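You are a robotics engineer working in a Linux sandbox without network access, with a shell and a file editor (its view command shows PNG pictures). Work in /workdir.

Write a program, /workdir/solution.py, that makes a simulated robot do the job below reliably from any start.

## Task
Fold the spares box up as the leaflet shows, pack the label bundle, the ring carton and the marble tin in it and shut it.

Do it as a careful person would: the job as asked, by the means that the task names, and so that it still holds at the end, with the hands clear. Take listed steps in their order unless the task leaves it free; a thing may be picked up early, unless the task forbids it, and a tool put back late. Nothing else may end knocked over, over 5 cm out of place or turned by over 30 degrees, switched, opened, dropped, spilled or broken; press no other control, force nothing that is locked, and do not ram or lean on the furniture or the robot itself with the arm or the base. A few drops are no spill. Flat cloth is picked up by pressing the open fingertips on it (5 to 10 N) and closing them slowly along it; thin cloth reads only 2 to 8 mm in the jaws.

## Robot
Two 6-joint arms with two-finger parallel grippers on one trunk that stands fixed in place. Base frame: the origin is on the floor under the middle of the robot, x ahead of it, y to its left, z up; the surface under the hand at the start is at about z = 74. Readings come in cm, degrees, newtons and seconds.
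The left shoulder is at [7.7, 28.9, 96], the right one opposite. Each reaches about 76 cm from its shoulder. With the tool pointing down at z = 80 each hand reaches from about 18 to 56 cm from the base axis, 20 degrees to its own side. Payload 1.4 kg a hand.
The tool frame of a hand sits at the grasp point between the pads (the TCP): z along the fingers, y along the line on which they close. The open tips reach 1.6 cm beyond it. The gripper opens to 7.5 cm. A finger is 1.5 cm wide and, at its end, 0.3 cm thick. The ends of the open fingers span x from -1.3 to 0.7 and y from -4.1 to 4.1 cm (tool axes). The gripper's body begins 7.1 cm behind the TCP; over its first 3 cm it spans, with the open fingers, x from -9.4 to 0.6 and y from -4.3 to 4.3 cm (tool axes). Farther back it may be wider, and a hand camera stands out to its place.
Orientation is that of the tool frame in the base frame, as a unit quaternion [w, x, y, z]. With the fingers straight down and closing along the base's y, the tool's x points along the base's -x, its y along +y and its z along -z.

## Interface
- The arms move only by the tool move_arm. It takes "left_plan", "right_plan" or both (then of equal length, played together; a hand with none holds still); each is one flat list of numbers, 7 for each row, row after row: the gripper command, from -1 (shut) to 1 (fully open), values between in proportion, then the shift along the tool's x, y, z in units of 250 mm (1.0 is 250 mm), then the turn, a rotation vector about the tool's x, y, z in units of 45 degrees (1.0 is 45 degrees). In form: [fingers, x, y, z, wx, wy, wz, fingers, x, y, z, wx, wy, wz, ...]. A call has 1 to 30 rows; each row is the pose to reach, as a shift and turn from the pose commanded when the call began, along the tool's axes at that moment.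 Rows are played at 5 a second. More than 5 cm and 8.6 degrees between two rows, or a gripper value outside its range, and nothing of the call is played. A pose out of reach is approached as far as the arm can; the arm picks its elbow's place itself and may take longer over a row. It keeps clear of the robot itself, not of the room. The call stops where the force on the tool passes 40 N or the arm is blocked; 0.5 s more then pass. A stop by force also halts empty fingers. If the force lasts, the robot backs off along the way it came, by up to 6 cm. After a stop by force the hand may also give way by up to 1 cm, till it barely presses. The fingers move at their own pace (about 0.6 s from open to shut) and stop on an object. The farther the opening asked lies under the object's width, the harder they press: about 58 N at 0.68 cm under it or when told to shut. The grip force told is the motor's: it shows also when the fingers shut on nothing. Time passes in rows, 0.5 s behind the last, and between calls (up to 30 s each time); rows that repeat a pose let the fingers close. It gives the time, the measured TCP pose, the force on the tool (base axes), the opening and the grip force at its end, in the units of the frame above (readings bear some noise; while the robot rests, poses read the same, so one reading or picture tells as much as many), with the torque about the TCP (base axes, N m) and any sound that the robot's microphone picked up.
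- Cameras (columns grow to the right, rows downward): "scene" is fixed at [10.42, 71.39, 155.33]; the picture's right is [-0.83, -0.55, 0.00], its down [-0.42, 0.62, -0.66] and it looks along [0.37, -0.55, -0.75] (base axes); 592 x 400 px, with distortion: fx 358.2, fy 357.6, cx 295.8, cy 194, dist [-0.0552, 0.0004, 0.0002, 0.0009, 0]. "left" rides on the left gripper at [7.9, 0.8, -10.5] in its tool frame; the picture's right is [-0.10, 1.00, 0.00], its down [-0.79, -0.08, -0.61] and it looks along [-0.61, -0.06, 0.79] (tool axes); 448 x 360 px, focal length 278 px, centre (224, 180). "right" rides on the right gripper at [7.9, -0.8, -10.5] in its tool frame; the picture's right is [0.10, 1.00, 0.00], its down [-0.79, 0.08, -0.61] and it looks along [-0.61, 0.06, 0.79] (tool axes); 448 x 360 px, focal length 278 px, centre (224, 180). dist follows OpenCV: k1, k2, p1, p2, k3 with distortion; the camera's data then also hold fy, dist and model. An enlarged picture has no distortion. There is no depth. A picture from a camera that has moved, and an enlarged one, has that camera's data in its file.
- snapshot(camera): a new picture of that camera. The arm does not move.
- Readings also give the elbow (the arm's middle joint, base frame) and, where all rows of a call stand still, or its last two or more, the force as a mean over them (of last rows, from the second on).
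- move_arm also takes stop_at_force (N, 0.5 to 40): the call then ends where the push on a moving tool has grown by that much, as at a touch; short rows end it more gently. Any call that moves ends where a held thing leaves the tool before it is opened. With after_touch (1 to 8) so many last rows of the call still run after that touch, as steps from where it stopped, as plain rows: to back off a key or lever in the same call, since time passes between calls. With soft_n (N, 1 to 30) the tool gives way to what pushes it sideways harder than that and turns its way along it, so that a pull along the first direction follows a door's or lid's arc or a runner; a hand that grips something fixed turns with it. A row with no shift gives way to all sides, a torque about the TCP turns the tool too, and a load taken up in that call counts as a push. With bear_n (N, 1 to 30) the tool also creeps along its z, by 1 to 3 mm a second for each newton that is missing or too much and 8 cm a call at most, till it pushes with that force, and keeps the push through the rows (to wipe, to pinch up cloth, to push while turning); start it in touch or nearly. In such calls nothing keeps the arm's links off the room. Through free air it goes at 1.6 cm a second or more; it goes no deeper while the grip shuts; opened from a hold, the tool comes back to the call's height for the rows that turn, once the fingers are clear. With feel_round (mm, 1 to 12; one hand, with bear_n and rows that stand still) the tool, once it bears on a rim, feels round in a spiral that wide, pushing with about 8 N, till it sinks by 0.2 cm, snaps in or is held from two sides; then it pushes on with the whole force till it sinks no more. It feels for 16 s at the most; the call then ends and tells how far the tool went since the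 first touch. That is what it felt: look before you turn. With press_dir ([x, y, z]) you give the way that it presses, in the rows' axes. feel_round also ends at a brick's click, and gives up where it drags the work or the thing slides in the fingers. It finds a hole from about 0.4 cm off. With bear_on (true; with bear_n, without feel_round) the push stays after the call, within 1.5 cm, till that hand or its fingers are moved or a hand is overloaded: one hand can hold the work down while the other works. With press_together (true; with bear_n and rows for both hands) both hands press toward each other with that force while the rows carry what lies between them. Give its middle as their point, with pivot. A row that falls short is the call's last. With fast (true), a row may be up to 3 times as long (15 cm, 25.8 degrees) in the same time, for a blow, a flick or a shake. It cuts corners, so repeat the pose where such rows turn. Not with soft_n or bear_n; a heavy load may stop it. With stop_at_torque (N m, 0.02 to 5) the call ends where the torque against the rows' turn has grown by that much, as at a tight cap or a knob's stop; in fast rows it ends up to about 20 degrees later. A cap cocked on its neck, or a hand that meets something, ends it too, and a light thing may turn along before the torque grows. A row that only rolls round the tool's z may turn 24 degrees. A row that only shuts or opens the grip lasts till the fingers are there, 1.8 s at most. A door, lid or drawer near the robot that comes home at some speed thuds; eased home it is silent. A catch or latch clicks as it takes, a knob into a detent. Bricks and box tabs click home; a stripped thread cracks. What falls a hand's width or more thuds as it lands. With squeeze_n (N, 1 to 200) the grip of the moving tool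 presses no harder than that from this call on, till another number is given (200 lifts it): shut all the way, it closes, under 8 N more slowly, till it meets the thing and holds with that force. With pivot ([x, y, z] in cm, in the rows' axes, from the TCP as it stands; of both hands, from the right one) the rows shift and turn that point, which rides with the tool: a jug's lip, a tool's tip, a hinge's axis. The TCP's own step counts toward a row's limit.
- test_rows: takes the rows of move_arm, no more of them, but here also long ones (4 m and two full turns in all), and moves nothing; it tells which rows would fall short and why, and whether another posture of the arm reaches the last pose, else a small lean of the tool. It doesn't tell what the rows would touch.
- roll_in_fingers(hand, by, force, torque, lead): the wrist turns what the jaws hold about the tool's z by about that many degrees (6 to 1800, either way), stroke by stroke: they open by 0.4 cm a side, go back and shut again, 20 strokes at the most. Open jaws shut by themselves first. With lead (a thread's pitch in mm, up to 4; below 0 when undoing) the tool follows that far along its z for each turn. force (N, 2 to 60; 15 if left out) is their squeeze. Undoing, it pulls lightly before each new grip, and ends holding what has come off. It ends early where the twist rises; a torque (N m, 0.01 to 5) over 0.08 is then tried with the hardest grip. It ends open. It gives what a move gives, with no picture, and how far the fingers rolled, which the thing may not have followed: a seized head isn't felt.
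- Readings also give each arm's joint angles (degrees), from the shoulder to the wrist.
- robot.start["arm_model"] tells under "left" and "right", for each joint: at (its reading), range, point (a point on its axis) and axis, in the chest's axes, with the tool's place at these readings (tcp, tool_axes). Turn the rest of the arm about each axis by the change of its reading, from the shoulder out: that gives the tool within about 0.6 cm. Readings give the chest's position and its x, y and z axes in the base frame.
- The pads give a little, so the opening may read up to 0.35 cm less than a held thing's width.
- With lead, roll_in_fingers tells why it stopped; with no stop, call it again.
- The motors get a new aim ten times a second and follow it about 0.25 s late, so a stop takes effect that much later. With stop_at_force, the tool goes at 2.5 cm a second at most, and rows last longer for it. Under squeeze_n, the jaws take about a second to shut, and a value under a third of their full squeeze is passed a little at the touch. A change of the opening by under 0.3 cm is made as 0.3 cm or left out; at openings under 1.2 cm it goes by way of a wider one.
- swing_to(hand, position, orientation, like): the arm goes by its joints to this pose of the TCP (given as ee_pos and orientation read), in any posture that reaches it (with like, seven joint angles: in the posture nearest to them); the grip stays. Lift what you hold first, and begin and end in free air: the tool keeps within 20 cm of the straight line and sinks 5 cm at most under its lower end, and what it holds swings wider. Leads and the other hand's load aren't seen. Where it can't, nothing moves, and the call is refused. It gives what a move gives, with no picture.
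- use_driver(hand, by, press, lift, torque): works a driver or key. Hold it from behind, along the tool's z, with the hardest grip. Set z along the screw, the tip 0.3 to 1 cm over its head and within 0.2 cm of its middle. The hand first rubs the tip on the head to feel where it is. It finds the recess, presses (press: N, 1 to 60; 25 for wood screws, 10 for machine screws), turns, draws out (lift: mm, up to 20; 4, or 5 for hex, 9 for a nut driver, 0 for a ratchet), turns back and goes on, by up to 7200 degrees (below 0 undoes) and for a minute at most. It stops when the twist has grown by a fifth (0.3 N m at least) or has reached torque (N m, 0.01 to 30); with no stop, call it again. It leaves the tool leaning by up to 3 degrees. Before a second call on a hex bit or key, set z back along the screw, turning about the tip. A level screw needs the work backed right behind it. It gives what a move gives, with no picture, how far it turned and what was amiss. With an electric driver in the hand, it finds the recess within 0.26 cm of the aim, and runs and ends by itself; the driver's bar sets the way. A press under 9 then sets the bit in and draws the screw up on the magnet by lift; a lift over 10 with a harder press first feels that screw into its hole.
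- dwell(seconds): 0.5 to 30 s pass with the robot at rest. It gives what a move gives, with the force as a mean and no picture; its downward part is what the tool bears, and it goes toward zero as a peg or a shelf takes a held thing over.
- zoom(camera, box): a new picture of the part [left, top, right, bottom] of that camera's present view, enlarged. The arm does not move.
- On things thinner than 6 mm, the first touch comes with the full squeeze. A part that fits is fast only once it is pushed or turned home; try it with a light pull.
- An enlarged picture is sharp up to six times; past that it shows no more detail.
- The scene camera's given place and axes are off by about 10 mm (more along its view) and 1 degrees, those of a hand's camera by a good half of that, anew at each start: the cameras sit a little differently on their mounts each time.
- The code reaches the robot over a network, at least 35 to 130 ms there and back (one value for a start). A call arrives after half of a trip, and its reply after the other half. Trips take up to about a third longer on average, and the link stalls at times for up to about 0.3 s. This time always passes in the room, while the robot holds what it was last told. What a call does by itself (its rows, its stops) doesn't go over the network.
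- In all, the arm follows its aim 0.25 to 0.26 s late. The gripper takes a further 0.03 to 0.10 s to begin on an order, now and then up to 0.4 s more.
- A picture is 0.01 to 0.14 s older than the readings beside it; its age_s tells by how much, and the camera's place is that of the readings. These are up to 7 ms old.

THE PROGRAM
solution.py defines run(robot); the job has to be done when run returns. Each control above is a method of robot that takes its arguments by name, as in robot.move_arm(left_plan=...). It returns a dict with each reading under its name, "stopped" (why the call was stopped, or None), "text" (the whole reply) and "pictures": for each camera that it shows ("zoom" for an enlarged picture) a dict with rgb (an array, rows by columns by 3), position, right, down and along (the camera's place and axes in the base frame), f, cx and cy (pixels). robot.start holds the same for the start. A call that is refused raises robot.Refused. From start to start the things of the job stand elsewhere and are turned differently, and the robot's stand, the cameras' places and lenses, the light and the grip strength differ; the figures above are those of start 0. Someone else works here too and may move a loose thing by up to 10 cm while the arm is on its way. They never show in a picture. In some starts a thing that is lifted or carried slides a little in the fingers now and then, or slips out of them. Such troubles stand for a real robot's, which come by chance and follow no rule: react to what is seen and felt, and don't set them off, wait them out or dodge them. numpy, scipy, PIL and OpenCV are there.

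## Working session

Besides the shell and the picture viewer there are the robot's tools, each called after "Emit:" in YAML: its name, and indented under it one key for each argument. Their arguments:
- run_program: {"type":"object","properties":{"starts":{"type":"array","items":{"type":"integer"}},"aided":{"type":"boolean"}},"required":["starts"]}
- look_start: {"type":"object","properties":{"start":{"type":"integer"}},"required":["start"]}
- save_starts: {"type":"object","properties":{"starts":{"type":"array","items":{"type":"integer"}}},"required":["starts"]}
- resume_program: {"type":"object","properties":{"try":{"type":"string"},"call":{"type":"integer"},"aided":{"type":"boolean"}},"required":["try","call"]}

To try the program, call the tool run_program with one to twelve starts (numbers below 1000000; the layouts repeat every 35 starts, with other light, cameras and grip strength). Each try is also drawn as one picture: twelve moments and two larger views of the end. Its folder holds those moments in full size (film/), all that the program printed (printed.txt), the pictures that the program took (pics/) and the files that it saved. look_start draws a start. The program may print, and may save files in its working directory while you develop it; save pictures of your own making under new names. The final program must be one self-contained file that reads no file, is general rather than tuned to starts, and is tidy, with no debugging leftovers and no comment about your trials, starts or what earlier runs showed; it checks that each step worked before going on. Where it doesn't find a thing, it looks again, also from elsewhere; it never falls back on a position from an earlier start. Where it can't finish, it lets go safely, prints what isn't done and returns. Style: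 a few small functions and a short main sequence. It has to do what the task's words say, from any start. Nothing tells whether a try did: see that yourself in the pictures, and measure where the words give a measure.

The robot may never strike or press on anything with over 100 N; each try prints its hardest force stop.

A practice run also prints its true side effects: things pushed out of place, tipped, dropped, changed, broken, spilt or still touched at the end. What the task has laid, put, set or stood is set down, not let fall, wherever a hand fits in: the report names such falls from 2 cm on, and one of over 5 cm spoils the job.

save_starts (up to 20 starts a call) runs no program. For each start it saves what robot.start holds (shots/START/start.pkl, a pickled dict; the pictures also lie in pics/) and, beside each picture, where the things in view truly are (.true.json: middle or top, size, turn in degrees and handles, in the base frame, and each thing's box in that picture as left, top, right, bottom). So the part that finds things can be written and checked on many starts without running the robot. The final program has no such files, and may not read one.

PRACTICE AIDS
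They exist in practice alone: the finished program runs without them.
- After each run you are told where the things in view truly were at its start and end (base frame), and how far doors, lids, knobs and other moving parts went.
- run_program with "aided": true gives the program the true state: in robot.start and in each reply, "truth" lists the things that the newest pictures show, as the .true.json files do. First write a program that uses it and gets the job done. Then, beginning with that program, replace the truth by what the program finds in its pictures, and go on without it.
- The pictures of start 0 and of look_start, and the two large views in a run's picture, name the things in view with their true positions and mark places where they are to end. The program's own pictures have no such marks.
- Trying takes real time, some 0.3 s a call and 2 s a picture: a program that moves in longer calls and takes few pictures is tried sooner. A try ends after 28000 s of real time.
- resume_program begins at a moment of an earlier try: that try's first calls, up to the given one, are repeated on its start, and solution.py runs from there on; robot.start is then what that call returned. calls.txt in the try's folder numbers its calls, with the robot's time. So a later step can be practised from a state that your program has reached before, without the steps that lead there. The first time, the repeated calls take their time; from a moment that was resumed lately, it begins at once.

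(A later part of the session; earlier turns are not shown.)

Emit:
run_program:
  starts: [1,3,5,7,8,9,10,11,12,13,14,15]
  aided: true

```text
start 1: the program ran to its end; ended at 1115 s after 480 calls; force stops 0; side effects: none; picture: runs/126_start1/film.png
truly, at the start (base frame, cm): spares box middle [31.5, 5.2, 74.1], turned 32.0 degrees; label bundle middle [40.5, -20.3, 74.9], turned 73.0 degrees; spares box inside top [31.4, 5.3, 74.3], turned 32.0 degrees; ring carton middle [61.9, -9.5, 75.0], turned 106.0 degrees; marble tin middle [31.5, -22.4, 75.0], turned 92.0 degrees; spindle gear middle [33.9, -33.5, 77.5], turned -90.0 degrees; spares box inner wall middle [40.4, -8.7, 74.1], turned to -0.0 degrees (shut 90.0, open 0.0); spares box left front ear middle [26.4, -10.5, 74.1], turned to -0.0 degrees (shut 90.0, open 0.0); spares box back wall middle [25.9, 14.1, 74.1], turned to -0.0 degrees (shut 90.0, open 0.0); spares box wall top middle [38.8, -6.3, 74.1], turned to -0.0 degrees (shut 90.0, open 0.0); spindle gear middle [42.4, -33.5, 77.5], turned -90.0 degrees; spares box left side middle [20.7, -1.7, 74.1], turned to 0.0 degrees (shut 90.0, open 0.0); spares box front wall middle [37.2, -3.7, 74.1], turned to -0.0 degrees (shut 90.0, open 0.0); spares box lid middle [20.5, 22.6, 74.1], turned to -0.0 degrees (shut 90.0, open 0.0); spares box right side middle [42.4, 12.1, 74.1], turned to 0.0 degrees (shut 90.0, open 0.0); spares box right back ear middle [36.7, 20.9, 74.1], turned to 0.0 degrees (shut 90.0, open 0.0)
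truly, at the end (base frame, cm): spindle gear middle [33.9, -33.5, 77.5], turned -90.0 degrees; spindle gear middle [42.4, -33.5, 77.5], turned -90.0 degrees; idler gear middle [35.4, -42.5, 75.4], turned -90.0 degrees; big gear middle [24.4, -41.5, 77.0], turned -90.0 degrees; crank middle [49.4, -43.4, 77.8], turned -90.0 degrees; filling nozzle middle [35.9, 58.0, 76.5], turned -90.0 degrees; filling nozzle middle [28.4, 58.0, 76.5], turned -90.0 degrees; crank rest middle [49.4, -43.5, 75.4], turned -90.0 degrees; filling nozzle middle [43.4, 58.0, 76.5], turned -90.0 degrees; star knob middle [52.4, 58.0, 76.3], turned -90.0 degrees; spares box back wall middle [39.0, 11.6, 76.8], turned to 87.8 degrees (shut 90.0, open 0.0); spares box wall top middle [39.7, -4.0, 79.5], turned to 88.7 degrees (shut 90.0, open 0.0); spares box inner wall middle [39.7, -3.6, 76.9], turned to 90.6 degrees (shut 90.0, open 0.0); star knob middle [52.4, 65.5, 76.3], turned -90.0 degrees; leaflet middle [65.2, 23.0, 87.3], turned -92.0 degrees; gear guard middle [25.4, -66.0, 75.2], turned -90.0 degrees
truly, parts that move: spares box inner wall turns from 90 (shut) to 0 (open) degrees: -0 at the start, -1.2 to 111.2 on the way, 90.6 at the end; spares box left front ear turns from 90 (shut) to 0 (open) degrees: -0 at the start, -70.4 to 149.1 on the way, 89.6 at the end; spares box back wall turns from 90 (shut) to 0 (open) degrees: -0 at the start, -2.3 to 90.5 on the way, 87.8 at the end; spares box wall top turns from 90 (shut) to 0 (open) degrees: -0 at the start, -0.1 to 102.1 on the way, 88.7 at the end; spares box left side turns from 90 (shut) to 0 (open) degrees: 0 at the start, 0 to 158.6 on the way, 90.1 at the end; spares box front wall turns from 90 (shut) to 0 (open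) degrees: -0 at the start, -0 to 91.1 on the way, 89.5 at the end; spares box lid turns from 90 (shut) to 0 (open) degrees: -0 at the start, -0.3 to 94.8 on the way, 94.8 at the end; spares box right side turns from 90 (shut) to 0 (open) degrees: 0 at the start, 0 to 145 on the way, 89.7 at the end
A step was broken off: a finger came down on the ring carton

start 3: the program ran to its end; ended at 1212 s after 513 calls; force stops 1, the hardest at 40 N; side effects: none; picture: runs/126_start3/film.png
truly, at the start (base frame, cm): spares box middle [29.1, 19.1, 74.1], turned -3.0 degrees; label bundle middle [48.8, -14.5, 74.9], turned 178.0 degrees; spares box inside top [29.1, 19.2, 74.3], turned -3.0 degrees; ring carton middle [44.3, -6.4, 75.0], turned -85.0 degrees; marble tin middle [24.8, -12.3, 75.0], turned -108.0 degrees; spares box front wall middle [28.5, 8.5, 74.1], turned to -0.0 degrees (shut 90.0, open 0.0); spares box wall top middle [28.3, 5.5, 74.1], turned to -0.0 degrees (shut 90.0, open 0.0); spares box inner wall middle [28.2, 2.6, 74.1], turned to -0.0 degrees (shut 90.0, open 0.0); spares box right front ear middle [41.3, 7.9, 74.1], turned to -0.0 degrees (shut 90.0, open 0.0); spares box right side middle [41.9, 18.4, 74.1], turned to 0.0 degrees (shut 90.0, open 0.0); spares box left front ear middle [15.7, 9.3, 74.1], turned to -0.0 degrees (shut 90.0, open 0.0); spindle gear middle [33.9, -23.5, 77.5], turned -90.0 degrees; spares box left side middle [16.3, 19.8, 74.1], turned to 0.0 degrees (shut 90.0, open 0.0); spares box back wall middle [29.6, 29.6, 74.1], turned to -0.0 degrees (shut 90.0, open 0.0); spindle gear middle [42.4, -23.5, 77.5], turned -90.0 degrees; spares box right back ear middle [42.4, 28.9, 74.1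], turned to 0.0 degrees (shut 90.0, open 0.0)
truly, at the end (base frame, cm): big gear middle [24.4, -31.5, 77.0], turned -90.0 degrees; idler gear middle [35.4, -32.5, 75.4], turned -90.0 degrees; spindle gear middle [33.9, -23.5, 77.5], turned -90.0 degrees; spindle gear middle [42.4, -23.5, 77.5], turned -90.0 degrees; crank middle [49.4, -33.4, 77.8], turned -90.0 degrees; crank rest middle [49.4, -33.5, 75.4], turned -90.0 degrees; gear guard middle [25.4, -56.0, 75.2], turned -90.0 degrees; spares box back wall middle [37.6, 11.8, 76.8], turned to 87.8 degrees (shut 90.0, open 0.0); spares box wall top middle [37.6, -3.8, 79.5], turned to 88.3 degrees (shut 90.0, open 0.0); spares box inner wall middle [37.6, -3.4, 76.9], turned to 90.9 degrees (shut 90.0, open 0.0); spares box lid flap middle [37.6, -3.0, 76.6], turned to 85.0 degrees (shut 90.0, open 0.0); spares box lid middle [37.6, 4.5, 79.1], turned to 94.8 degrees (shut 90.0, open 0.0); spares box left lid wing middle [28.1, 4.2, 77.1], turned to 96.3 degrees (shut 90.0, open 0.0); spares box left side middle [27.4, 3.8, 76.8], turned to 90.0 degrees (shut 90.0, open 0.0); leaflet middle [64.8, 17.3, 87.3], turned -85.0 degrees; check valve middle [29.4, 76.5, 75.6], turned -90.0 degrees
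truly, parts that move: spares box front wall turns from 90 (shut) to 0 (open) degrees: -0 at the start, -0.1 to 91.7 on the way, 89.5 at the end; spares box wall top turns from 90 (shut) to 0 (open) degrees: -0 at the start, -0.3 to 98.1 on the way, 88.3 at the end; spares box inner wall turns from 90 (shut) to 0 (open) degrees: -0 at the start, -0.8 to 110.1 on the way, 90.9 at the end; spares box right front ear turns from 90 (shut) to 0 (open) degrees: -0 at the start, -26.9 to 154 on the way, 89.6 at the end; spares box right side turns from 90 (shut) to 0 (open) degrees: 0 at the start, 0 to 146.1 on the way, 89.2 at the end; spares box left front ear turns from 90 (shut) to 0 (open) degrees: -0 at the start, -69.9 to 145.3 on the way, 89.6 at the end; spares box left side turns from 90 (shut) to 0 (open) degrees: 0 at the start, 0 to 158.6 on the way, 90 at the end; spares box back wall turns from 90 (shut) to 0 (open) degrees: -0 at the start, -0.9 to 90.5 on the way, 87.8 at the end
A step was broken off: the marble tin wasn't found
A step was broken off: stopped in row 2 (left hand): the force on the tool passed its limit at 40 N (the readings are from after the stop); the commanded pose is now the measured one

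start 5: the program ran to its end; ended at 1073 s after 447 calls; force stops 0; side effects: none; picture: runs/126_start5/film.png
truly, at the start (base frame, cm): spares box middle [41.3, 19.2, 74.1], turned -17.0 degrees; label bundle middle [54.2, -3.9, 74.9], turned -26.0 degrees; spares box inside top [41.3, 19.3, 74.3], turned -17.0 degrees; ring carton middle [48.9, -16.1, 75.0], turned -152.0 degrees; marble tin middle [36.2, -11.9, 75.0], turned -176.0 degrees; spares box left front ear middle [25.9, 12.9, 74.1], turned to -0.0 degrees (shut 90.0, open 0.0); spares box left side middle [29.0, 23.0, 74.1], turned to 0.0 degrees (shut 90.0, open 0.0); spares box front wall middle [38.2, 9.1, 74.1], turned to -0.0 degrees (shut 90.0, open 0.0); spares box wall top middle [37.3, 6.2, 74.1], turned to -0.0 degrees (shut 90.0, open 0.0); spares box inner wall middle [36.4, 3.4, 74.1], turned to -0.0 degrees (shut 90.0, open 0.0); spares box left back ear middle [32.1, 33.0, 74.1], turned to 0.0 degrees (shut 90.0, open 0.0); spares box back wall middle [44.4, 29.3, 74.1], turned to -0.0 degrees (shut 90.0, open 0.0); spindle gear middle [43.9, -23.5, 77.5], turned -90.0 degrees; big gear middle [34.4, -31.5, 77.0], turned -90.0 degrees; spares box right front ear middle [50.4, 5.4, 74.1], turned to -0.0 degrees (shut 90.0, open 0.0); spares box right side middle [53.5, 15.4, 74.1], turned to 0.0 degrees (shut 90.0, open 0.0)
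truly, at the end (base frame, cm): spares box middle [38.3, 3.8, 74.1], turned 0.0 degrees; big gear middle [34.4, -31.5, 77.0], turned -90.0 degrees; spindle gear middle [43.9, -23.5, 77.5], turned -90.0 degrees; idler gear middle [45.4, -32.5, 75.4], turned -90.0 degrees; spindle gear middle [52.4, -23.5, 77.5], turned -90.0 degrees; gear guard middle [35.4, -56.0, 75.2], turned -90.0 degrees; crank middle [59.4, -33.4, 77.8], turned -90.0 degrees; spares box back wall middle [38.3, 11.8, 76.8], turned to 87.8 degrees (shut 90.0, open 0.0); spares box wall top middle [38.3, -3.8, 79.5], turned to 89.4 degrees (shut 90.0, open 0.0); crank rest middle [59.4, -33.5, 75.4], turned -90.0 degrees; spares box inner wall middle [38.3, -3.4, 76.9], turned to 89.9 degrees (shut 90.0, open 0.0); spares box lid middle [38.3, 4.5, 79.1], turned to 94.8 degrees (shut 90.0, open 0.0); spares box left side middle [28.2, 3.8, 76.8], turned to 89.7 degrees (shut 90.0, open 0.0); star knob middle [62.4, 68.0, 76.3], turned -90.0 degrees
truly, parts that move: spares box left front ear turns from 90 (shut) to 0 (open) degrees: -0 at the start, -34.6 to 148.8 on the way, 89.6 at the end; spares box left side turns from 90 (shut) to 0 (open) degrees: 0 at the start, 0 to 148.7 on the way, 89.7 at the end; spares box front wall turns from 90 (shut) to 0 (open) degrees: -0 at the start, -0 to 91.6 on the way, 89.5 at the end; spares box wall top turns from 90 (shut) to 0 (open) degrees: -0 at the start, -0.1 to 105.4 on the way, 89.4 at the end; spares box inner wall turns from 90 (shut) to 0 (open) degrees: -0 at the start, -1.5 to 109.6 on the way, 89.9 at the end; spares box left back ear turns from 90 (shut) to 0 (open) degrees: 0 at the start, -34.6 to 161.6 on the way, 89.5 at the end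; spares box back wall turns from 90 (shut) to 0 (open) degrees: -0 at the start, -3.7 to 90.5 on the way, 87.8 at the end; spares box right front ear turns from 90 (shut) to 0 (open) degrees: -0 at the start, -23.5 to 158.2 on the way, 89.6 at the end
A step was broken off: the finger slips off the card's edge

start 7: the program ran to its end; ended at 880 s after 360 calls; force stops 0; side effects: none; picture: runs/126_start7/film.png
truly, at the start (base frame, cm): spares box middle [35.8, 14.3, 74.1], turned -27.0 degrees; label bundle middle [47.6, -20.7, 74.9], turned 87.0 degrees; spares box inside top [35.9, 14.4, 74.3], turned -27.0 degrees; ring carton middle [38.7, -21.0, 75.0], turned 90.0 degrees; marble tin middle [20.9, -23.7, 75.0], turned -169.0 degrees; spindle gear middle [33.9, -33.5, 77.5], turned -90.0 degrees; spindle gear middle [42.4, -33.5, 77.5], turned -90.0 degrees; idler gear middle [35.4, -42.5, 75.4], turned -90.0 degrees; spares box front wall middle [31.0, 4.9, 74.1], turned to -0.0 degrees (shut 90.0, open 0.0); spares box wall top middle [29.6, 2.2, 74.1], turned to -0.0 degrees (shut 90.0, open 0.0); big gear middle [24.4, -41.5, 77.0], turned -90.0 degrees; crank middle [49.4, -43.4, 77.8], turned -90.0 degrees; spares box left front ear middle [19.6, 10.8, 74.1], turned to -0.0 degrees (shut 90.0, open 0.0); spares box inner wall middle [28.3, -0.4, 74.1], turned to -0.0 degrees (shut 90.0, open 0.0); crank rest middle [49.4, -43.5, 75.4], turned -90.0 degrees; spares box left side middle [24.4, 20.1, 74.1], turned to 0.0 degrees (shut 90.0, open 0.0)
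truly, at the end (base frame, cm): spares box middle [37.5, 5.0, 74.2], turned -2.0 degrees; label bundle middle [47.6, -20.7, 74.9], turned 87.0 degrees; spares box inside top [37.5, 5.2, 74.3], turned -2.0 degrees; ring carton middle [38.7, -21.0, 75.0], turned 90.0 degrees; marble tin middle [20.9, -23.7, 75.0], turned -169.0 degrees; spares box wall top middle [37.3, -2.6, 79.5], turned to 88.1 degrees (shut 90.0, open 0.0); spares box front wall middle [37.2, -2.9, 76.8], turned to 89.5 degrees (shut 90.0, open 0.0); spares box inner wall middle [37.3, -2.2, 76.9], turned to 91.1 degrees (shut 90.0, open 0.0); spares box left front ear middle [30.0, -2.3, 76.8], turned to 89.6 degrees (shut 90.0, open 0.0); spares box lid flap middle [38.6, 35.2, 74.2], turned to 0.0 degrees (shut 90.0, open 0.0); spares box lid middle [38.2, 25.6, 74.1], turned to 0.0 degrees (shut 90.0, open 0.0); spares box left lid wing middle [28.6, 26.3, 76.2], turned to 91.9 degrees (shut 90.0, open 0.0); spares box left side middle [27.3, 5.3, 76.8], turned to 89.2 degrees (shut 90.0, open 0.0); spares box right side middle [47.7, 4.6, 76.8], turned to 89.2 degrees (shut 90.0, open 0.0); spares box right lid wing middle [49.9, 25.5, 74.8], turned to 18.3 degrees (shut 90.0, open 0.0); filling nozzle middle [35.9, 58.0, 76.5], turned -90.0 degrees
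truly, parts that move: spares box front wall turns from 90 (shut) to 0 (open) degrees: -0 at the start, -0 to 91.1 on the way, 89.5 at the end; spares box wall top turns from 90 (shut) to 0 (open) degrees: -0 at the start, -0.1 to 102.9 on the way, 88.1 at the end; spares box left front ear turns from 90 (shut) to 0 (open) degrees: -0 at the start, -31.4 to 149.3 on the way, 89.6 at the end; spares box inner wall turns from 90 (shut) to 0 (open) degrees: -0 at the start, -1.8 to 110.1 on the way, 91.1 at the end; spares box left side turns from 90 (shut) to 0 (open) degrees: 0 at the start, 0 to 147.9 on the way, 89.2 at the end; spares box back wall turns from 90 (shut) to 0 (open) degrees: -0 at the start, -0.3 to 0.1 on the way, -0 at the end; spares box left back ear turns from 90 (shut) to 0 (open) degrees: 0 at the start, -31.4 to 172 on the way, 95.6 at the end; spares box lid turns from 90 (shut) to 0 (open) degrees: 0 at the start, -0.6 to 0.4 on the way, 0 at the end
A step was broken off: a pose was out of reach
A step was broken off: stopped in row 6 (right hand): the arm was blocked; the commanded pose is now the measured one
A step was broken off: the arms would meet
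While taking the hands clear: the arms would meet
A step was broken off: the arms would meet
While taking the hands clear: the arms would meet
A step was broken off: the arms would meet
A step was broken off: the arms would meet
While taking the hands clear: the arms would meet
A step was broken off: the arms would meet

start 8: the program ran to its end; ended at 1073 s after 476 calls; force stops 0; side effects: none; picture: runs/126_start8/film.png
truly, at the start (base frame, cm): spares box middle [39.5, 22.3, 74.1], turned -17.0 degrees; label bundle middle [49.3, -7.9, 74.9], turned 107.0 degrees; spares box inside top [39.6, 22.5, 74.3], turned -17.0 degrees; ring carton middle [60.0, -9.2, 75.0], turned 91.0 degrees; marble tin middle [32.8, -7.3, 75.0], turned 46.0 degrees; gear guard middle [35.4, -56.0, 75.2], turned -90.0 degrees; spares box back wall middle [42.5, 32.4, 74.1], turned to -0.0 degrees (shut 90.0, open 0.0); spares box left side middle [27.2, 26.0, 74.1], turned to 0.0 degrees (shut 90.0, open 0.0); spares box front wall middle [36.5, 12.2, 74.1], turned to -0.0 degrees (shut 90.0, open 0.0); spares box left back ear middle [30.3, 36.0, 74.1], turned to 0.0 degrees (shut 90.0, open 0.0); big gear middle [34.4, -31.5, 77.0], turned -90.0 degrees; spares box wall top middle [35.6, 9.3, 74.1], turned to -0.0 degrees (shut 90.0, open 0.0); spares box right side middle [51.8, 18.6, 74.1], turned to 0.0 degrees (shut 90.0, open 0.0); spares box left front ear middle [24.2, 15.9, 74.1], turned to -0.0 degrees (shut 90.0, open 0.0); idler gear middle [45.4, -32.5, 75.4], turned -90.0 degrees; spares box right back ear middle [54.8, 28.7, 74.1], turned to 0.0 degrees (shut 90.0, open 0.0)
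truly, at the end (base frame, cm): spares box middle [37.2, 4.3, 74.1], turned -2.0 degrees; label bundle middle [38.1, 8.4, 75.2], turned -2.0 degrees; spares box inside top [37.2, 4.4, 74.3], turned -2.0 degrees; ring carton middle [57.5, -14.7, 76.3], turned 90.0 degrees; marble tin middle [32.7, -12.9, 75.0], turned 45.0 degrees; spares box wall top middle [36.9, -3.3, 79.5], turned to 88.6 degrees (shut 90.0, open 0.0); spares box lid flap middle [38.0, 29.5, 86.8], turned to 52.4 degrees (shut 90.0, open 0.0); spares box inner wall middle [36.9, -2.9, 76.9], turned to 90.6 degrees (shut 90.0, open 0.0); spares box front wall middle [36.9, -3.7, 76.8], turned to 89.5 degrees (shut 90.0, open 0.0); spares box left front ear middle [29.7, -3.1, 76.8], turned to 89.6 degrees (shut 90.0, open 0.0); spares box left side middle [27.0, 4.6, 76.8], turned to 89.2 degrees (shut 90.0, open 0.0); spares box left back ear middle [30.2, 12.0, 76.8], turned to 91.3 degrees (shut 90.0, open 0.0); spares box right side middle [47.3, 4.0, 76.8], turned to 89.2 degrees (shut 90.0, open 0.0); spares box back wall middle [37.5, 14.4, 75.5], turned to 31.5 degrees (shut 90.0, open 0.0); spares box right back ear middle [44.7, 11.6, 76.8], turned to 89.5 degrees (shut 90.0, open 0.0); spares box lid middle [37.8, 23.0, 80.8], turned to -0.1 degrees (shut 90.0, open 0.0)
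truly, parts that move: spares box back wall turns from 90 (shut) to 0 (open) degrees: -0 at the start, -0.5 to 86.8 on the way, 31.5 at the end; spares box left side turns from 90 (shut) to 0 (open) degrees: 0 at the start, 0 to 148 on the way, 89.2 at the end; spares box front wall turns from 90 (shut) to 0 (open) degrees: -0 at the start, -0 to 91.5 on the way, 89.5 at the end; spares box left back ear turns from 90 (shut) to 0 (open) degrees: 0 at the start, -32 to 165.2 on the way, 91.3 at the end; spares box wall top turns from 90 (shut) to 0 (open) degrees: -0 at the start, -0 to 103.3 on the way, 88.6 at the end; spares box right side turns from 90 (shut) to 0 (open) degrees: 0 at the start, 0 to 143.4 on the way, 89.2 at the end; spares box left front ear turns from 90 (shut) to 0 (open) degrees: -0 at the start, -32.1 to 143.4 on the way, 89.6 at the end; spares box right back ear turns from 90 (shut) to 0 (open) degrees: 0 at the start, -19.2 to 162.6 on the way, 89.5 at the end
A step was broken off: the ring carton isn't in the fingers
A step was broken off: the ring carton isn't where it was seen
A step was broken off: the ring carton isn't where it was seen
A step was broken off: the ring carton isn't where it was seen
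A step was broken off: the ring carton isn't where it was seen
A step was broken off: the ring carton isn't where it was seen

start 9: the program ran to its end; ended at 289 s after 154 calls; force stops 0; side effects: none; picture: runs/126_start9/film.png
truly, at the start (base frame, cm): spares box middle [46.8, 9.4, 74.1], turned -41.0 degrees; label bundle middle [61.3, -11.1, 74.9], turned -100.0 degrees; spares box inside top [46.9, 9.5, 74.3], turned -41.0 degrees; ring carton middle [41.5, -16.4, 75.0], turned 142.0 degrees; marble tin middle [53.2, -15.6, 75.0], turned -2.0 degrees; spares box left front ear middle [30.3, 10.0, 74.1], turned to -0.0 degrees (shut 90.0, open 0.0); spares box left side middle [37.2, 17.8, 74.1], turned to 0.0 degrees (shut 90.0, open 0.0); spares box front wall middle [39.8, 1.4, 74.1], turned to -0.0 degrees (shut 90.0, open 0.0); spares box wall top middle [37.8, -0.8, 74.1], turned to -0.0 degrees (shut 90.0, open 0.0); spares box inner wall middle [35.9, -3.0, 74.1], turned to -0.0 degrees (shut 90.0, open 0.0); spares box left back ear middle [44.2, 25.7, 74.1], turned to 0.0 degrees (shut 90.0, open 0.0); spares box back wall middle [53.8, 17.3, 74.1], turned to -0.0 degrees (shut 90.0, open 0.0); spares box right front ear middle [49.5, -7.0, 74.1], turned to -0.0 degrees (shut 90.0, open 0.0); spindle gear middle [48.9, -28.5, 77.5], turned -90.0 degrees; big gear middle [39.4, -36.5, 77.0], turned -90.0 degrees; spares box right side middle [56.4, 0.9, 74.1], turned to 0.0 degrees (shut 90.0, open 0.0)
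truly, at the end (base frame, cm): spares box middle [45.1, 18.5, 74.2], turned 33.0 degrees; label bundle middle [59.2, -14.5, 74.9], turned -100.0 degrees; spares box inside top [45.0, 18.6, 74.3], turned 33.0 degrees; ring carton middle [41.5, -16.4, 75.0], turned 142.0 degrees; marble tin middle [52.9, -15.6, 75.0], turned 0.0 degrees; spares box left front ear middle [40.7, 3.0, 75.9], turned to -0.4 degrees (shut 90.0, open 0.0); spares box lid middle [33.8, 35.7, 74.2], turned to -0.0 degrees (shut 90.0, open 0.0); spares box back wall middle [39.3, 27.3, 74.2], turned to 0.0 degrees (shut 90.0, open 0.0); spares box right lid wing middle [43.4, 42.4, 74.2], turned to 1.3 degrees (shut 90.0, open 0.0); spares box left side middle [34.9, 11.8, 75.9], turned to 41.3 degrees (shut 90.0, open 0.0); spares box right back ear middle [50.0, 34.3, 74.7], turned to 0.1 degrees (shut 90.0, open 0.0); spares box lid flap middle [28.5, 43.8, 74.2], turned to 0.0 degrees (shut 90.0, open 0.0); spares box left back ear middle [29.2, 20.6, 75.9], turned to -0.5 degrees (shut 90.0, open 0.0); spares box left lid wing middle [23.8, 29.6, 74.1], turned to -0.1 degrees (shut 90.0, open 0.0); spares box wall top middle [52.5, 7.1, 74.2], turned to 0.1 degrees (shut 90.0, open 0.0); spares box front wall middle [50.9, 9.6, 74.2], turned to -0.1 degrees (shut 90.0, open 0.0)
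truly, parts that move: spares box left front ear turns from 90 (shut) to 0 (open) degrees: -0 at the start, -0.4 to -0 on the way, -0.4 at the end; spares box left side turns from 90 (shut) to 0 (open) degrees: 0 at the start, -0.1 to 85.9 on the way, 41.3 at the end; spares box front wall turns from 90 (shut) to 0 (open) degrees: -0 at the start, -0.1 to 0.4 on the way, -0.1 at the end; spares box wall top turns from 90 (shut) to 0 (open) degrees: -0 at the start, -0 to 0.1 on the way, 0.1 at the end; spares box inner wall turns from 90 (shut) to 0 (open) degrees: -0 at the start, -0 to -0 on the way, 0 at the end; spares box left back ear turns from 90 (shut) to 0 (open) degrees: 0 at the start, -0.5 to 0 on the way, -0.5 at the end; spares box back wall turns from 90 (shut) to 0 (open) degrees: -0 at the start, -0 to 3.5 on the way, 0 at the end; spares box right front ear turns from 90 (shut) to 0 (open) degrees: -0 at the start, -0 to -0 on the way, 0 at the end
A step was broken off: the arms would meet
A step was broken off: the box isn't made out in the pictures
A step was broken off: the box isn't made out in the pictures

start 10: the program ran to its end; ended at 525 s after 257 calls; force stops 0; side effects: none; picture: runs/126_start10/film.png
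truly, at the start (base frame, cm): spares box middle [34.5, 15.0, 74.1], turned -10.0 degrees; label bundle middle [48.7, -7.5, 74.9], turned 27.0 degrees; spares box inside top [34.5, 15.2, 74.3], turned -10.0 degrees; ring carton middle [53.7, 4.1, 75.0], turned -112.0 degrees; marble tin middle [22.3, -12.8, 75.0], turned 153.0 degrees; spares box back wall middle [36.3, 25.4, 74.1], turned to -0.0 degrees (shut 90.0, open 0.0); spares box left side middle [21.9, 17.2, 74.1], turned to 0.0 degrees (shut 90.0, open 0.0); spares box left back ear middle [23.7, 27.5, 74.1], turned to 0.0 degrees (shut 90.0, open 0.0); spares box right side middle [47.1, 12.8, 74.1], turned to 0.0 degrees (shut 90.0, open 0.0); spares box front wall middle [32.7, 4.6, 74.1], turned to -0.0 degrees (shut 90.0, open 0.0); spares box right back ear middle [48.9, 23.2, 74.1], turned to 0.0 degrees (shut 90.0, open 0.0); spares box inner wall middle [31.7, -1.2, 74.1], turned to -0.0 degrees (shut 90.0, open 0.0); spares box lid middle [38.0, 35.3, 74.1], turned to 0.0 degrees (shut 90.0, open 0.0); spindle gear middle [33.9, -18.5, 77.5], turned -90.0 degrees; spares box wall top middle [32.2, 1.6, 74.1], turned to -0.0 degrees (shut 90.0, open 0.0); spares box left front ear middle [20.1, 6.8, 74.1], turned to -0.0 degrees (shut 90.0, open 0.0)
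truly, at the end (base frame, cm): spares box middle [37.6, 13.8, 74.2], turned 7.0 degrees; label bundle middle [48.2, -11.1, 74.9], turned 26.0 degrees; spares box inside top [37.6, 14.0, 74.3], turned 7.0 degrees; ring carton middle [58.9, -15.3, 75.0], turned -104.0 degrees; marble tin middle [24.9, -12.6, 75.0], turned 153.0 degrees; spares box wall top middle [39.2, 0.4, 74.2], turned to 0.1 degrees (shut 90.0, open 0.0); spares box inner wall middle [39.5, -2.5, 74.2], turned to 0.1 degrees (shut 90.0, open 0.0); spares box front wall middle [38.8, 3.3, 74.2], turned to 0.0 degrees (shut 90.0, open 0.0); spares box lid middle [35.2, 34.3, 74.2], turned to -0.0 degrees (shut 90.0, open 0.0); spares box back wall middle [36.3, 24.3, 74.2], turned to 0.0 degrees (shut 90.0, open 0.0); spares box left front ear middle [26.1, 1.9, 74.2], turned to 0.0 degrees (shut 90.0, open 0.0); spares box lid flap middle [34.0, 43.9, 74.2], turned to 0.0 degrees (shut 90.0, open 0.0); spares box right lid wing middle [46.8, 36.0, 74.2], turned to 0.0 degrees (shut 90.0, open 0.0); spares box left lid wing middle [23.5, 33.3, 74.2], turned to 0.0 degrees (shut 90.0, open 0.0); spares box right front ear middle [51.5, 4.9, 74.2], turned to 0.0 degrees (shut 90.0, open 0.0); spares box right back ear middle [49.1, 25.8, 74.2], turned to 0.1 degrees (shut 90.0, open 0.0)
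truly, parts that move: spares box back wall turns from 90 (shut) to 0 (open) degrees: -0 at the start, -0 to -0 on the way, 0 at the end; spares box left side turns from 90 (shut) to 0 (open) degrees: 0 at the start, 0 to 11.1 on the way, 0 at the end; spares box left back ear turns from 90 (shut) to 0 (open) degrees: 0 at the start, 0 to 0 on the way, 0 at the end; spares box right side turns from 90 (shut) to 0 (open) degrees: 0 at the start, 0 to 0 on the way, 0 at the end; spares box front wall turns from 90 (shut) to 0 (open) degrees: -0 at the start, -0 to 0.1 on the way, 0 at the end; spares box right back ear turns from 90 (shut) to 0 (open) degrees: 0 at the start, 0 to 0.1 on the way, 0.1 at the end; spares box inner wall turns from 90 (shut) to 0 (open) degrees: -0 at the start, -0 to 0.1 on the way, 0.1 at the end; spares box lid turns from 90 (shut) to 0 (open) degrees: 0 at the start, 0 to 0 on the way, -0 at the end
A step was broken off: the finger slips off the card's edge
A step was broken off: the finger slips off the card's edge
A step was broken off: the finger slips off the card's edge
A step was broken off: the finger slips off the card's edge
A step was broken off: the finger slips off the card's edge

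start 11: the program ran to its end; ended at 1285 s after 509 calls; force stops 0; side effects: none; picture: runs/126_start11/film.png
truly, at the start (base frame, cm): spares box middle [49.0, 22.1, 74.1], turned -6.0 degrees; label bundle middle [55.9, -14.9, 74.9], turned 42.0 degrees; spares box inside top [49.0, 22.2, 74.3], turned -6.0 degrees; ring carton middle [33.6, -12.7, 75.0], turned -9.0 degrees; marble tin middle [46.1, -2.6, 75.0], turned -171.0 degrees; spares box left side middle [36.2, 23.3, 74.1], turned to 0.0 degrees (shut 90.0, open 0.0); spares box left back ear middle [37.3, 33.8, 74.1], turned to 0.0 degrees (shut 90.0, open 0.0); spares box left front ear middle [35.2, 12.9, 74.1], turned to -0.0 degrees (shut 90.0, open 0.0); big gear middle [34.4, -31.5, 77.0], turned -90.0 degrees; spares box back wall middle [50.0, 32.6, 74.1], turned to -0.0 degrees (shut 90.0, open 0.0); gear guard middle [35.4, -56.0, 75.2], turned -90.0 degrees; spares box front wall middle [47.9, 11.5, 74.1], turned to -0.0 degrees (shut 90.0, open 0.0); spares box left lid wing middle [39.4, 44.1, 74.1], turned to 0.0 degrees (shut 90.0, open 0.0); spares box wall top middle [47.6, 8.6, 74.1], turned to -0.0 degrees (shut 90.0, open 0.0); idler gear middle [45.4, -32.5, 75.4], turned -90.0 degrees; spares box inner wall middle [47.3, 5.6, 74.1], turned to -0.0 degrees (shut 90.0, open 0.0)
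truly, at the end (base frame, cm): big gear middle [34.4, -31.5, 77.0], turned -90.0 degrees; spindle gear middle [43.9, -23.5, 77.5], turned -90.0 degrees; idler gear middle [45.4, -32.5, 75.4], turned -90.0 degrees; spindle gear middle [52.4, -23.5, 77.5], turned -90.0 degrees; gear guard middle [35.4, -56.0, 75.2], turned -90.0 degrees; crank middle [59.4, -33.4, 77.8], turned -90.0 degrees; crank rest middle [59.4, -33.5, 75.4], turned -90.0 degrees; spares box back wall middle [39.5, 12.2, 76.8], turned to 87.8 degrees (shut 90.0, open 0.0); spares box wall top middle [40.2, -3.4, 79.5], turned to 90.5 degrees (shut 90.0, open 0.0); spares box inner wall middle [40.1, -3.0, 76.8], turned to 88.9 degrees (shut 90.0, open 0.0); filling nozzle middle [45.9, 68.0, 76.5], turned -90.0 degrees; spares box lid middle [39.8, 4.9, 79.1], turned to 94.8 degrees (shut 90.0, open 0.0); spares box left side middle [29.7, 3.8, 76.8], turned to 90.0 degrees (shut 90.0, open 0.0); filling nozzle middle [53.4, 68.0, 76.5], turned -90.0 degrees; spares box right side middle [50.0, 4.6, 76.8], turned to 90.4 degrees (shut 90.0, open 0.0); valve rack middle [45.4, 76.5, 74.8], turned -90.0 degrees
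truly, parts that move: spares box left side turns from 90 (shut) to 0 (open) degrees: 0 at the start, 0 to 161.1 on the way, 90 at the end; spares box left back ear turns from 90 (shut) to 0 (open) degrees: 0 at the start, -78.9 to 172 on the way, 89.5 at the end; spares box left front ear turns from 90 (shut) to 0 (open) degrees: -0 at the start, -78.9 to 146.5 on the way, 89.6 at the end; spares box back wall turns from 90 (shut) to 0 (open) degrees: -0 at the start, -2.4 to 90.5 on the way, 87.8 at the end; spares box front wall turns from 90 (shut) to 0 (open) degrees: -0 at the start, -0 to 90.8 on the way, 89.5 at the end; spares box left lid wing turns from 90 (shut) to 0 (open) degrees: 0 at the start, 0 to 165.2 on the way, 95.3 at the end; spares box wall top turns from 90 (shut) to 0 (open) degrees: -0 at the start, -0.1 to 104.3 on the way, 90.5 at the end; spares box inner wall turns from 90 (shut) to 0 (open) degrees: -0 at the start, -0.5 to 110.3 on the way, 88.9 at the end
A step was broken off: the finger slips off the card's edge

start 12: the program ran to its end; ended at 1046 s after 422 calls; force stops 0; side effects: none; picture: runs/126_start12/film.png
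truly, at the start (base frame, cm): spares box middle [37.0, 8.7, 74.1], turned -16.0 degrees; label bundle middle [49.8, -15.4, 74.9], turned -49.0 degrees; spares box inside top [37.1, 8.8, 74.3], turned -16.0 degrees; ring carton middle [26.5, -29.8, 75.0], turned 70.0 degrees; marble tin middle [33.3, -19.5, 75.0], turned 25.0 degrees; spindle gear middle [38.9, -33.5, 77.5], turned -90.0 degrees; spares box left front ear middle [21.8, 2.2, 74.1], turned to -0.0 degrees (shut 90.0, open 0.0); spares box left side middle [24.7, 12.3, 74.1], turned to 0.0 degrees (shut 90.0, open 0.0); spares box inner wall middle [32.4, -7.2, 74.1], turned to -0.0 degrees (shut 90.0, open 0.0); spindle gear middle [47.4, -33.5, 77.5], turned -90.0 degrees; spares box front wall middle [34.0, -1.5, 74.1], turned to -0.0 degrees (shut 90.0, open 0.0); spares box wall top middle [33.2, -4.3, 74.1], turned to -0.0 degrees (shut 90.0, open 0.0); big gear middle [29.4, -41.5, 77.0], turned -90.0 degrees; spares box left back ear middle [27.7, 22.4, 74.1], turned to 0.0 degrees (shut 90.0, open 0.0); idler gear middle [40.4, -42.5, 75.4], turned -90.0 degrees; spares box right front ear middle [46.3, -5.0, 74.1], turned to -0.0 degrees (shut 90.0, open 0.0)
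truly, at the end (base frame, cm): spindle gear middle [38.9, -33.5, 77.5], turned -90.0 degrees; big gear middle [29.4, -41.5, 77.0], turned -90.0 degrees; idler gear middle [40.4, -42.5, 75.4], turned -90.0 degrees; spindle gear middle [47.4, -33.5, 77.5], turned -90.0 degrees; filling nozzle middle [40.9, 58.0, 76.5], turned -90.0 degrees; crank middle [54.4, -43.4, 77.8], turned -90.0 degrees; filling nozzle middle [48.4, 58.0, 76.5], turned -90.0 degrees; crank rest middle [54.4, -43.5, 75.4], turned -90.0 degrees; spares box back wall middle [38.5, 13.1, 76.8], turned to 87.8 degrees (shut 90.0, open 0.0); spares box wall top middle [38.5, -2.5, 79.5], turned to 88.5 degrees (shut 90.0, open 0.0); star knob middle [57.4, 58.0, 76.3], turned -90.0 degrees; spares box inner wall middle [38.5, -2.1, 76.9], turned to 90.8 degrees (shut 90.0, open 0.0); spares box lid middle [38.5, 5.8, 79.1], turned to 94.8 degrees (shut 90.0, open 0.0); gear guard middle [30.4, -66.0, 75.2], turned -90.0 degrees; spares box left side middle [28.4, 5.1, 76.8], turned to 90.8 degrees (shut 90.0, open 0.0); star knob middle [57.4, 65.5, 76.3], turned -90.0 degrees
truly, parts that move: spares box left front ear turns from 90 (shut) to 0 (open) degrees: -0 at the start, -72.5 to 146.9 on the way, 89.6 at the end; spares box left side turns from 90 (shut) to 0 (open) degrees: 0 at the start, 0 to 159.3 on the way, 90.8 at the end; spares box inner wall turns from 90 (shut) to 0 (open) degrees: -0 at the start, -1.4 to 109.6 on the way, 90.8 at the end; spares box front wall turns from 90 (shut) to 0 (open) degrees: -0 at the start, -0 to 91 on the way, 89.5 at the end; spares box wall top turns from 90 (shut) to 0 (open) degrees: -0 at the start, -0.1 to 102.7 on the way, 88.5 at the end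; spares box left back ear turns from 90 (shut) to 0 (open) degrees: 0 at the start, -72.5 to 172 on the way, 89.5 at the end; spares box right front ear turns from 90 (shut) to 0 (open) degrees: -0 at the start, -27.2 to 152.7 on the way, 89.6 at the end; spares box back wall turns from 90 (shut) to 0 (open) degrees: -0 at the start, -0.8 to 90.5 on the way, 87.8 at the end
A step was broken off: the ring carton isn't in the fingers

start 13: the program ran to its end; ended at 482 s after 209 calls; force stops 0; side effects: none; picture: runs/126_start13/film.png
truly, at the start (base frame, cm): spares box middle [38.7, 3.5, 74.1], turned 2.0 degrees; label bundle middle [53.8, -29.9, 74.9], turned -55.0 degrees; spares box inside top [38.7, 3.7, 74.3], turned 2.0 degrees; ring carton middle [40.6, -26.4, 75.0], turned 0.0 degrees; marble tin middle [29.0, -20.8, 75.0], turned -78.0 degrees; spares box left side middle [25.9, 3.0, 74.1], turned to 0.0 degrees (shut 90.0, open 0.0); spares box left back ear middle [25.6, 13.5, 74.1], turned to 0.0 degrees (shut 90.0, open 0.0); spares box left front ear middle [26.3, -7.5, 74.1], turned to -0.0 degrees (shut 90.0, open 0.0); spares box back wall middle [38.3, 14.1, 74.1], turned to -0.0 degrees (shut 90.0, open 0.0); spares box front wall middle [39.1, -7.1, 74.1], turned to -0.0 degrees (shut 90.0, open 0.0); spares box wall top middle [39.3, -10.1, 74.1], turned to -0.0 degrees (shut 90.0, open 0.0); spindle gear middle [38.9, -38.5, 77.5], turned -90.0 degrees; spares box left lid wing middle [26.2, 24.0, 74.1], turned to 0.0 degrees (shut 90.0, open 0.0); spares box inner wall middle [39.4, -13.0, 74.1], turned to -0.0 degrees (shut 90.0, open 0.0); spares box lid middle [38.0, 24.1, 74.1], turned to 0.0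 degrees (shut 90.0, open 0.0); big gear middle [29.4, -46.5, 77.0], turned -90.0 degrees
truly, at the end (base frame, cm): spares box middle [35.8, 13.0, 74.2], turned 0.0 degrees; label bundle middle [53.8, -29.9, 74.9], turned -55.0 degrees; spares box inside top [35.8, 13.1, 74.3], turned 0.0 degrees; ring carton middle [40.6, -26.4, 75.0], turned 0.0 degrees; marble tin middle [29.0, -20.8, 75.0], turned -78.0 degrees; spares box wall top middle [35.9, -0.6, 74.2], turned to -0.0 degrees (shut 90.0, open 0.0); spares box inner wall middle [35.9, -3.5, 74.2], turned to 0.0 degrees (shut 90.0, open 0.0); spares box front wall middle [35.8, 2.4, 74.2], turned to 0.0 degrees (shut 90.0, open 0.0); spares box lid middle [35.6, 33.6, 74.2], turned to -0.0 degrees (shut 90.0, open 0.0); spares box back wall middle [35.7, 23.5, 74.2], turned to -0.0 degrees (shut 90.0, open 0.0); spares box lid flap middle [35.6, 43.2, 74.2], turned to 0.0 degrees (shut 90.0, open 0.0); spares box right lid wing middle [47.4, 34.0, 74.2], turned to 0.0 degrees (shut 90.0, open 0.0); spares box left front ear middle [23.0, 2.4, 74.2], turned to 0.0 degrees (shut 90.0, open 0.0); spares box left lid wing middle [23.9, 33.8, 74.2], turned to 0.0 degrees (shut 90.0, open 0.0); spares box right front ear middle [48.6, 2.6, 74.2], turned to 0.0 degrees (shut 90.0, open 0.0); spares box right back ear middle [48.5, 23.6, 74.2], turned to 0.0 degrees (shut 90.0, open 0.0)
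truly, parts that move: spares box left side turns from 90 (shut) to 0 (open) degrees: 0 at the start, 0 to 0 on the way, 0 at the end; spares box left back ear turns from 90 (shut) to 0 (open) degrees: 0 at the start, 0 to 0 on the way, 0 at the end; spares box left front ear turns from 90 (shut) to 0 (open) degrees: -0 at the start, -0 to -0 on the way, 0 at the end; spares box back wall turns from 90 (shut) to 0 (open) degrees: -0 at the start, -0 to -0 on the way, -0 at the end; spares box front wall turns from 90 (shut) to 0 (open) degrees: -0 at the start, -0 to -0 on the way, 0 at the end; spares box wall top turns from 90 (shut) to 0 (open) degrees: -0 at the start, -0.1 to -0 on the way, -0 at the end; spares box left lid wing turns from 90 (shut) to 0 (open) degrees: 0 at the start, 0 to 0.1 on the way, 0 at the end; spares box inner wall turns from 90 (shut) to 0 (open) degrees: -0 at the start, -0 to 0.1 on the way, 0 at the end
A step was broken off: the finger slips off the card's edge
A step was broken off: the finger slips off the card's edge
A step was broken off: the finger slips off the card's edge
A step was broken off: the finger slips off the card's edge
A step was broken off: the finger slips off the card's edge

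start 14: the program ran to its end; ended at 520 s after 225 calls; force stops 0; side effects: none; picture: runs/126_start14/film.png
truly, at the start (base frame, cm): spares box middle [43.5, 12.6, 74.1], turned -3.0 degrees; label bundle middle [59.5, -14.6, 74.9], turned 75.0 degrees; spares box inside top [43.5, 12.8, 74.3], turned -3.0 degrees; ring carton middle [45.4, -14.7, 75.0], turned 28.0 degrees; marble tin middle [40.1, -25.0, 75.0], turned -162.0 degrees; spares box left side middle [30.7, 13.3, 74.1], turned to 0.0 degrees (shut 90.0, open 0.0); spares box left back ear middle [31.3, 23.8, 74.1], turned to 0.0 degrees (shut 90.0, open 0.0); spares box left front ear middle [30.1, 2.8, 74.1], turned to -0.0 degrees (shut 90.0, open 0.0); spares box back wall middle [44.1, 23.2, 74.1], turned to -0.0 degrees (shut 90.0, open 0.0); big gear middle [39.4, -36.5, 77.0], turned -90.0 degrees; spares box front wall middle [42.9, 2.0, 74.1], turned to -0.0 degrees (shut 90.0, open 0.0); spares box wall top middle [42.7, -0.9, 74.1], turned to -0.0 degrees (shut 90.0, open 0.0); spares box left lid wing middle [33.0, 34.2, 74.1], turned to 0.0 degrees (shut 90.0, open 0.0); gear guard middle [40.4, -61.0, 75.2], turned -90.0 degrees; spares box inner wall middle [42.5, -3.9, 74.1], turned to -0.0 degrees (shut 90.0, open 0.0); spares box lid middle [44.7, 33.2, 74.1], turned to 0.0 degrees (shut 90.0, open 0.0)
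truly, at the end (base frame, cm): spares box middle [38.8, 15.3, 74.2], turned 3.0 degrees; label bundle middle [59.5, -14.6, 74.9], turned 75.0 degrees; spares box inside top [38.8, 15.5, 74.3], turned 3.0 degrees; ring carton middle [45.4, -14.7, 75.0], turned 28.0 degrees; marble tin middle [40.1, -25.0, 75.0], turned -162.0 degrees; spares box left front ear middle [31.7, 7.3, 77.2], turned to 88.5 degrees (shut 90.0, open 0.0); spares box wall top middle [39.6, 1.8, 74.2], turned to -0.0 degrees (shut 90.0, open 0.0); spares box inner wall middle [39.8, -1.1, 74.2], turned to 0.1 degrees (shut 90.0, open 0.0); spares box lid middle [37.7, 35.9, 74.1], turned to 0.0 degrees (shut 90.0, open 0.0); spares box front wall middle [39.4, 4.8, 74.2], turned to 0.0 degrees (shut 90.0, open 0.0); spares box right front ear middle [49.2, 5.9, 77.2], turned to 32.7 degrees (shut 90.0, open 0.0); spares box back wall middle [38.2, 25.9, 74.2], turned to -0.0 degrees (shut 90.0, open 0.0); spares box left back ear middle [30.8, 22.3, 77.2], turned to 92.5 degrees (shut 90.0, open 0.0); spares box right back ear middle [46.9, 23.4, 77.8], turned to 88.8 degrees (shut 90.0, open 0.0); spares box left lid wing middle [25.9, 35.6, 74.2], turned to 0.0 degrees (shut 90.0, open 0.0); spares box lid flap middle [37.1, 45.5, 74.2], turned to 0.0 degrees (shut 90.0, open 0.0)
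truly, parts that move: spares box left side turns from 90 (shut) to 0 (open) degrees: 0 at the start, -2 to 148.3 on the way, 81.8 at the end; spares box left back ear turns from 90 (shut) to 0 (open) degrees: 0 at the start, -33 to 167.3 on the way, 92.5 at the end; spares box left front ear turns from 90 (shut) to 0 (open) degrees: -0 at the start, -33.1 to 156.8 on the way, 88.5 at the end; spares box back wall turns from 90 (shut) to 0 (open) degrees: -0 at the start, -0.1 to -0 on the way, -0 at the end; spares box front wall turns from 90 (shut) to 0 (open) degrees: -0 at the start, -0.1 to 0.1 on the way, 0 at the end; spares box wall top turns from 90 (shut) to 0 (open) degrees: -0 at the start, -0.1 to 0.3 on the way, -0 at the end; spares box left lid wing turns from 90 (shut) to 0 (open) degrees: 0 at the start, 0 to 0.1 on the way, 0 at the end; spares box inner wall turns from 90 (shut) to 0 (open) degrees: -0 at the start, -0 to 0.1 on the way, 0.1 at the end

start 15: the program ran to its end; ended at 1158 s after 489 calls; force stops 0; side effects: none; picture: runs/126_start15/film.png
truly, at the start (base frame, cm): spares box middle [40.2, 4.7, 74.1], turned 16.0 degrees; label bundle middle [63.3, -19.5, 74.9], turned -1.0 degrees; spares box inside top [40.2, 4.9, 74.3], turned 16.0 degrees; ring carton middle [43.7, -21.8, 75.0], turned 45.0 degrees; marble tin middle [28.4, -21.4, 75.0], turned -86.0 degrees; spares box left back ear middle [25.0, 11.3, 74.1], turned to 0.0 degrees (shut 90.0, open 0.0); spares box back wall middle [37.3, 14.9, 74.1], turned to -0.0 degrees (shut 90.0, open 0.0); spares box left side middle [27.9, 1.2, 74.1], turned to 0.0 degrees (shut 90.0, open 0.0); spares box left front ear middle [30.8, -8.9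, 74.1], turned to -0.0 degrees (shut 90.0, open 0.0); spares box left lid wing middle [23.2, 21.7, 74.1], turned to 0.0 degrees (shut 90.0, open 0.0); spares box lid middle [34.5, 24.6, 74.1], turned to -0.0 degrees (shut 90.0, open 0.0); spares box front wall middle [43.1, -5.4, 74.1], turned to -0.0 degrees (shut 90.0, open 0.0); spares box inner wall middle [44.7, -11.1, 74.1], turned to -0.0 degrees (shut 90.0, open 0.0); spares box wall top middle [43.9, -8.3, 74.1], turned to -0.0 degrees (shut 90.0, open 0.0); spares box right back ear middle [49.6, 18.4, 74.1], turned to 0.0 degrees (shut 90.0, open 0.0); spares box right side middle [52.5, 8.3, 74.1], turned to 0.0 degrees (shut 90.0, open 0.0)
truly, at the end (base frame, cm): big gear middle [34.4, -41.5, 77.0], turned -90.0 degrees; spindle gear middle [43.9, -33.5, 77.5], turned -90.0 degrees; idler gear middle [45.4, -42.5, 75.4], turned -90.0 degrees; filling nozzle middle [38.4, 58.0, 76.5], turned -90.0 degrees; spindle gear middle [52.4, -33.5, 77.5], turned -90.0 degrees; filling nozzle middle [45.9, 58.0, 76.5], turned -90.0 degrees; spares box back wall middle [38.5, 11.8, 76.8], turned to 87.8 degrees (shut 90.0, open 0.0); crank middle [59.4, -43.4, 77.8], turned -90.0 degrees; filling nozzle middle [53.4, 58.0, 76.5], turned -90.0 degrees; spares box wall top middle [38.6, -3.8, 79.5], turned to 88.3 degrees (shut 90.0, open 0.0); crank rest middle [59.4, -43.5, 75.4], turned -90.0 degrees; spares box inner wall middle [38.6, -3.4, 76.9], turned to 91.0 degrees (shut 90.0, open 0.0); gear guard middle [35.4, -66.0, 75.2], turned -90.0 degrees; spares box lid middle [38.5, 4.5, 79.1], turned to 94.7 degrees (shut 90.0, open 0.0); spares box left lid wing middle [29.0, 4.2, 77.1], turned to 94.9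 degrees (shut 90.0, open 0.0); star knob middle [62.4, 58.0, 76.3], turned -90.0 degrees
truly, parts that move: spares box left back ear turns from 90 (shut) to 0 (open) degrees: 0 at the start, -45.6 to 165.5 on the way, 89.7 at the end; spares box back wall turns from 90 (shut) to 0 (open) degrees: -0 at the start, -1.7 to 90.5 on the way, 87.8 at the end; spares box left side turns from 90 (shut) to 0 (open) degrees: 0 at the start, 0 to 151.5 on the way, 89.9 at the end; spares box left front ear turns from 90 (shut) to 0 (open) degrees: -0 at the start, -45.6 to 146.4 on the way, 89.6 at the end; spares box left lid wing turns from 90 (shut) to 0 (open) degrees: 0 at the start, 0 to 166.5 on the way, 94.9 at the end; spares box lid turns from 90 (shut) to 0 (open) degrees: -0 at the start, -0.5 to 94.8 on the way, 94.7 at the end; spares box front wall turns from 90 (shut) to 0 (open) degrees: -0 at the start, -0 to 91.2 on the way, 89.5 at the end; spares box inner wall turns from 90 (shut) to 0 (open) degrees: -0 at the start, -0.7 to 111.2 on the way, 91 at the end
A step was broken off: the finger slips off the card's edge
```

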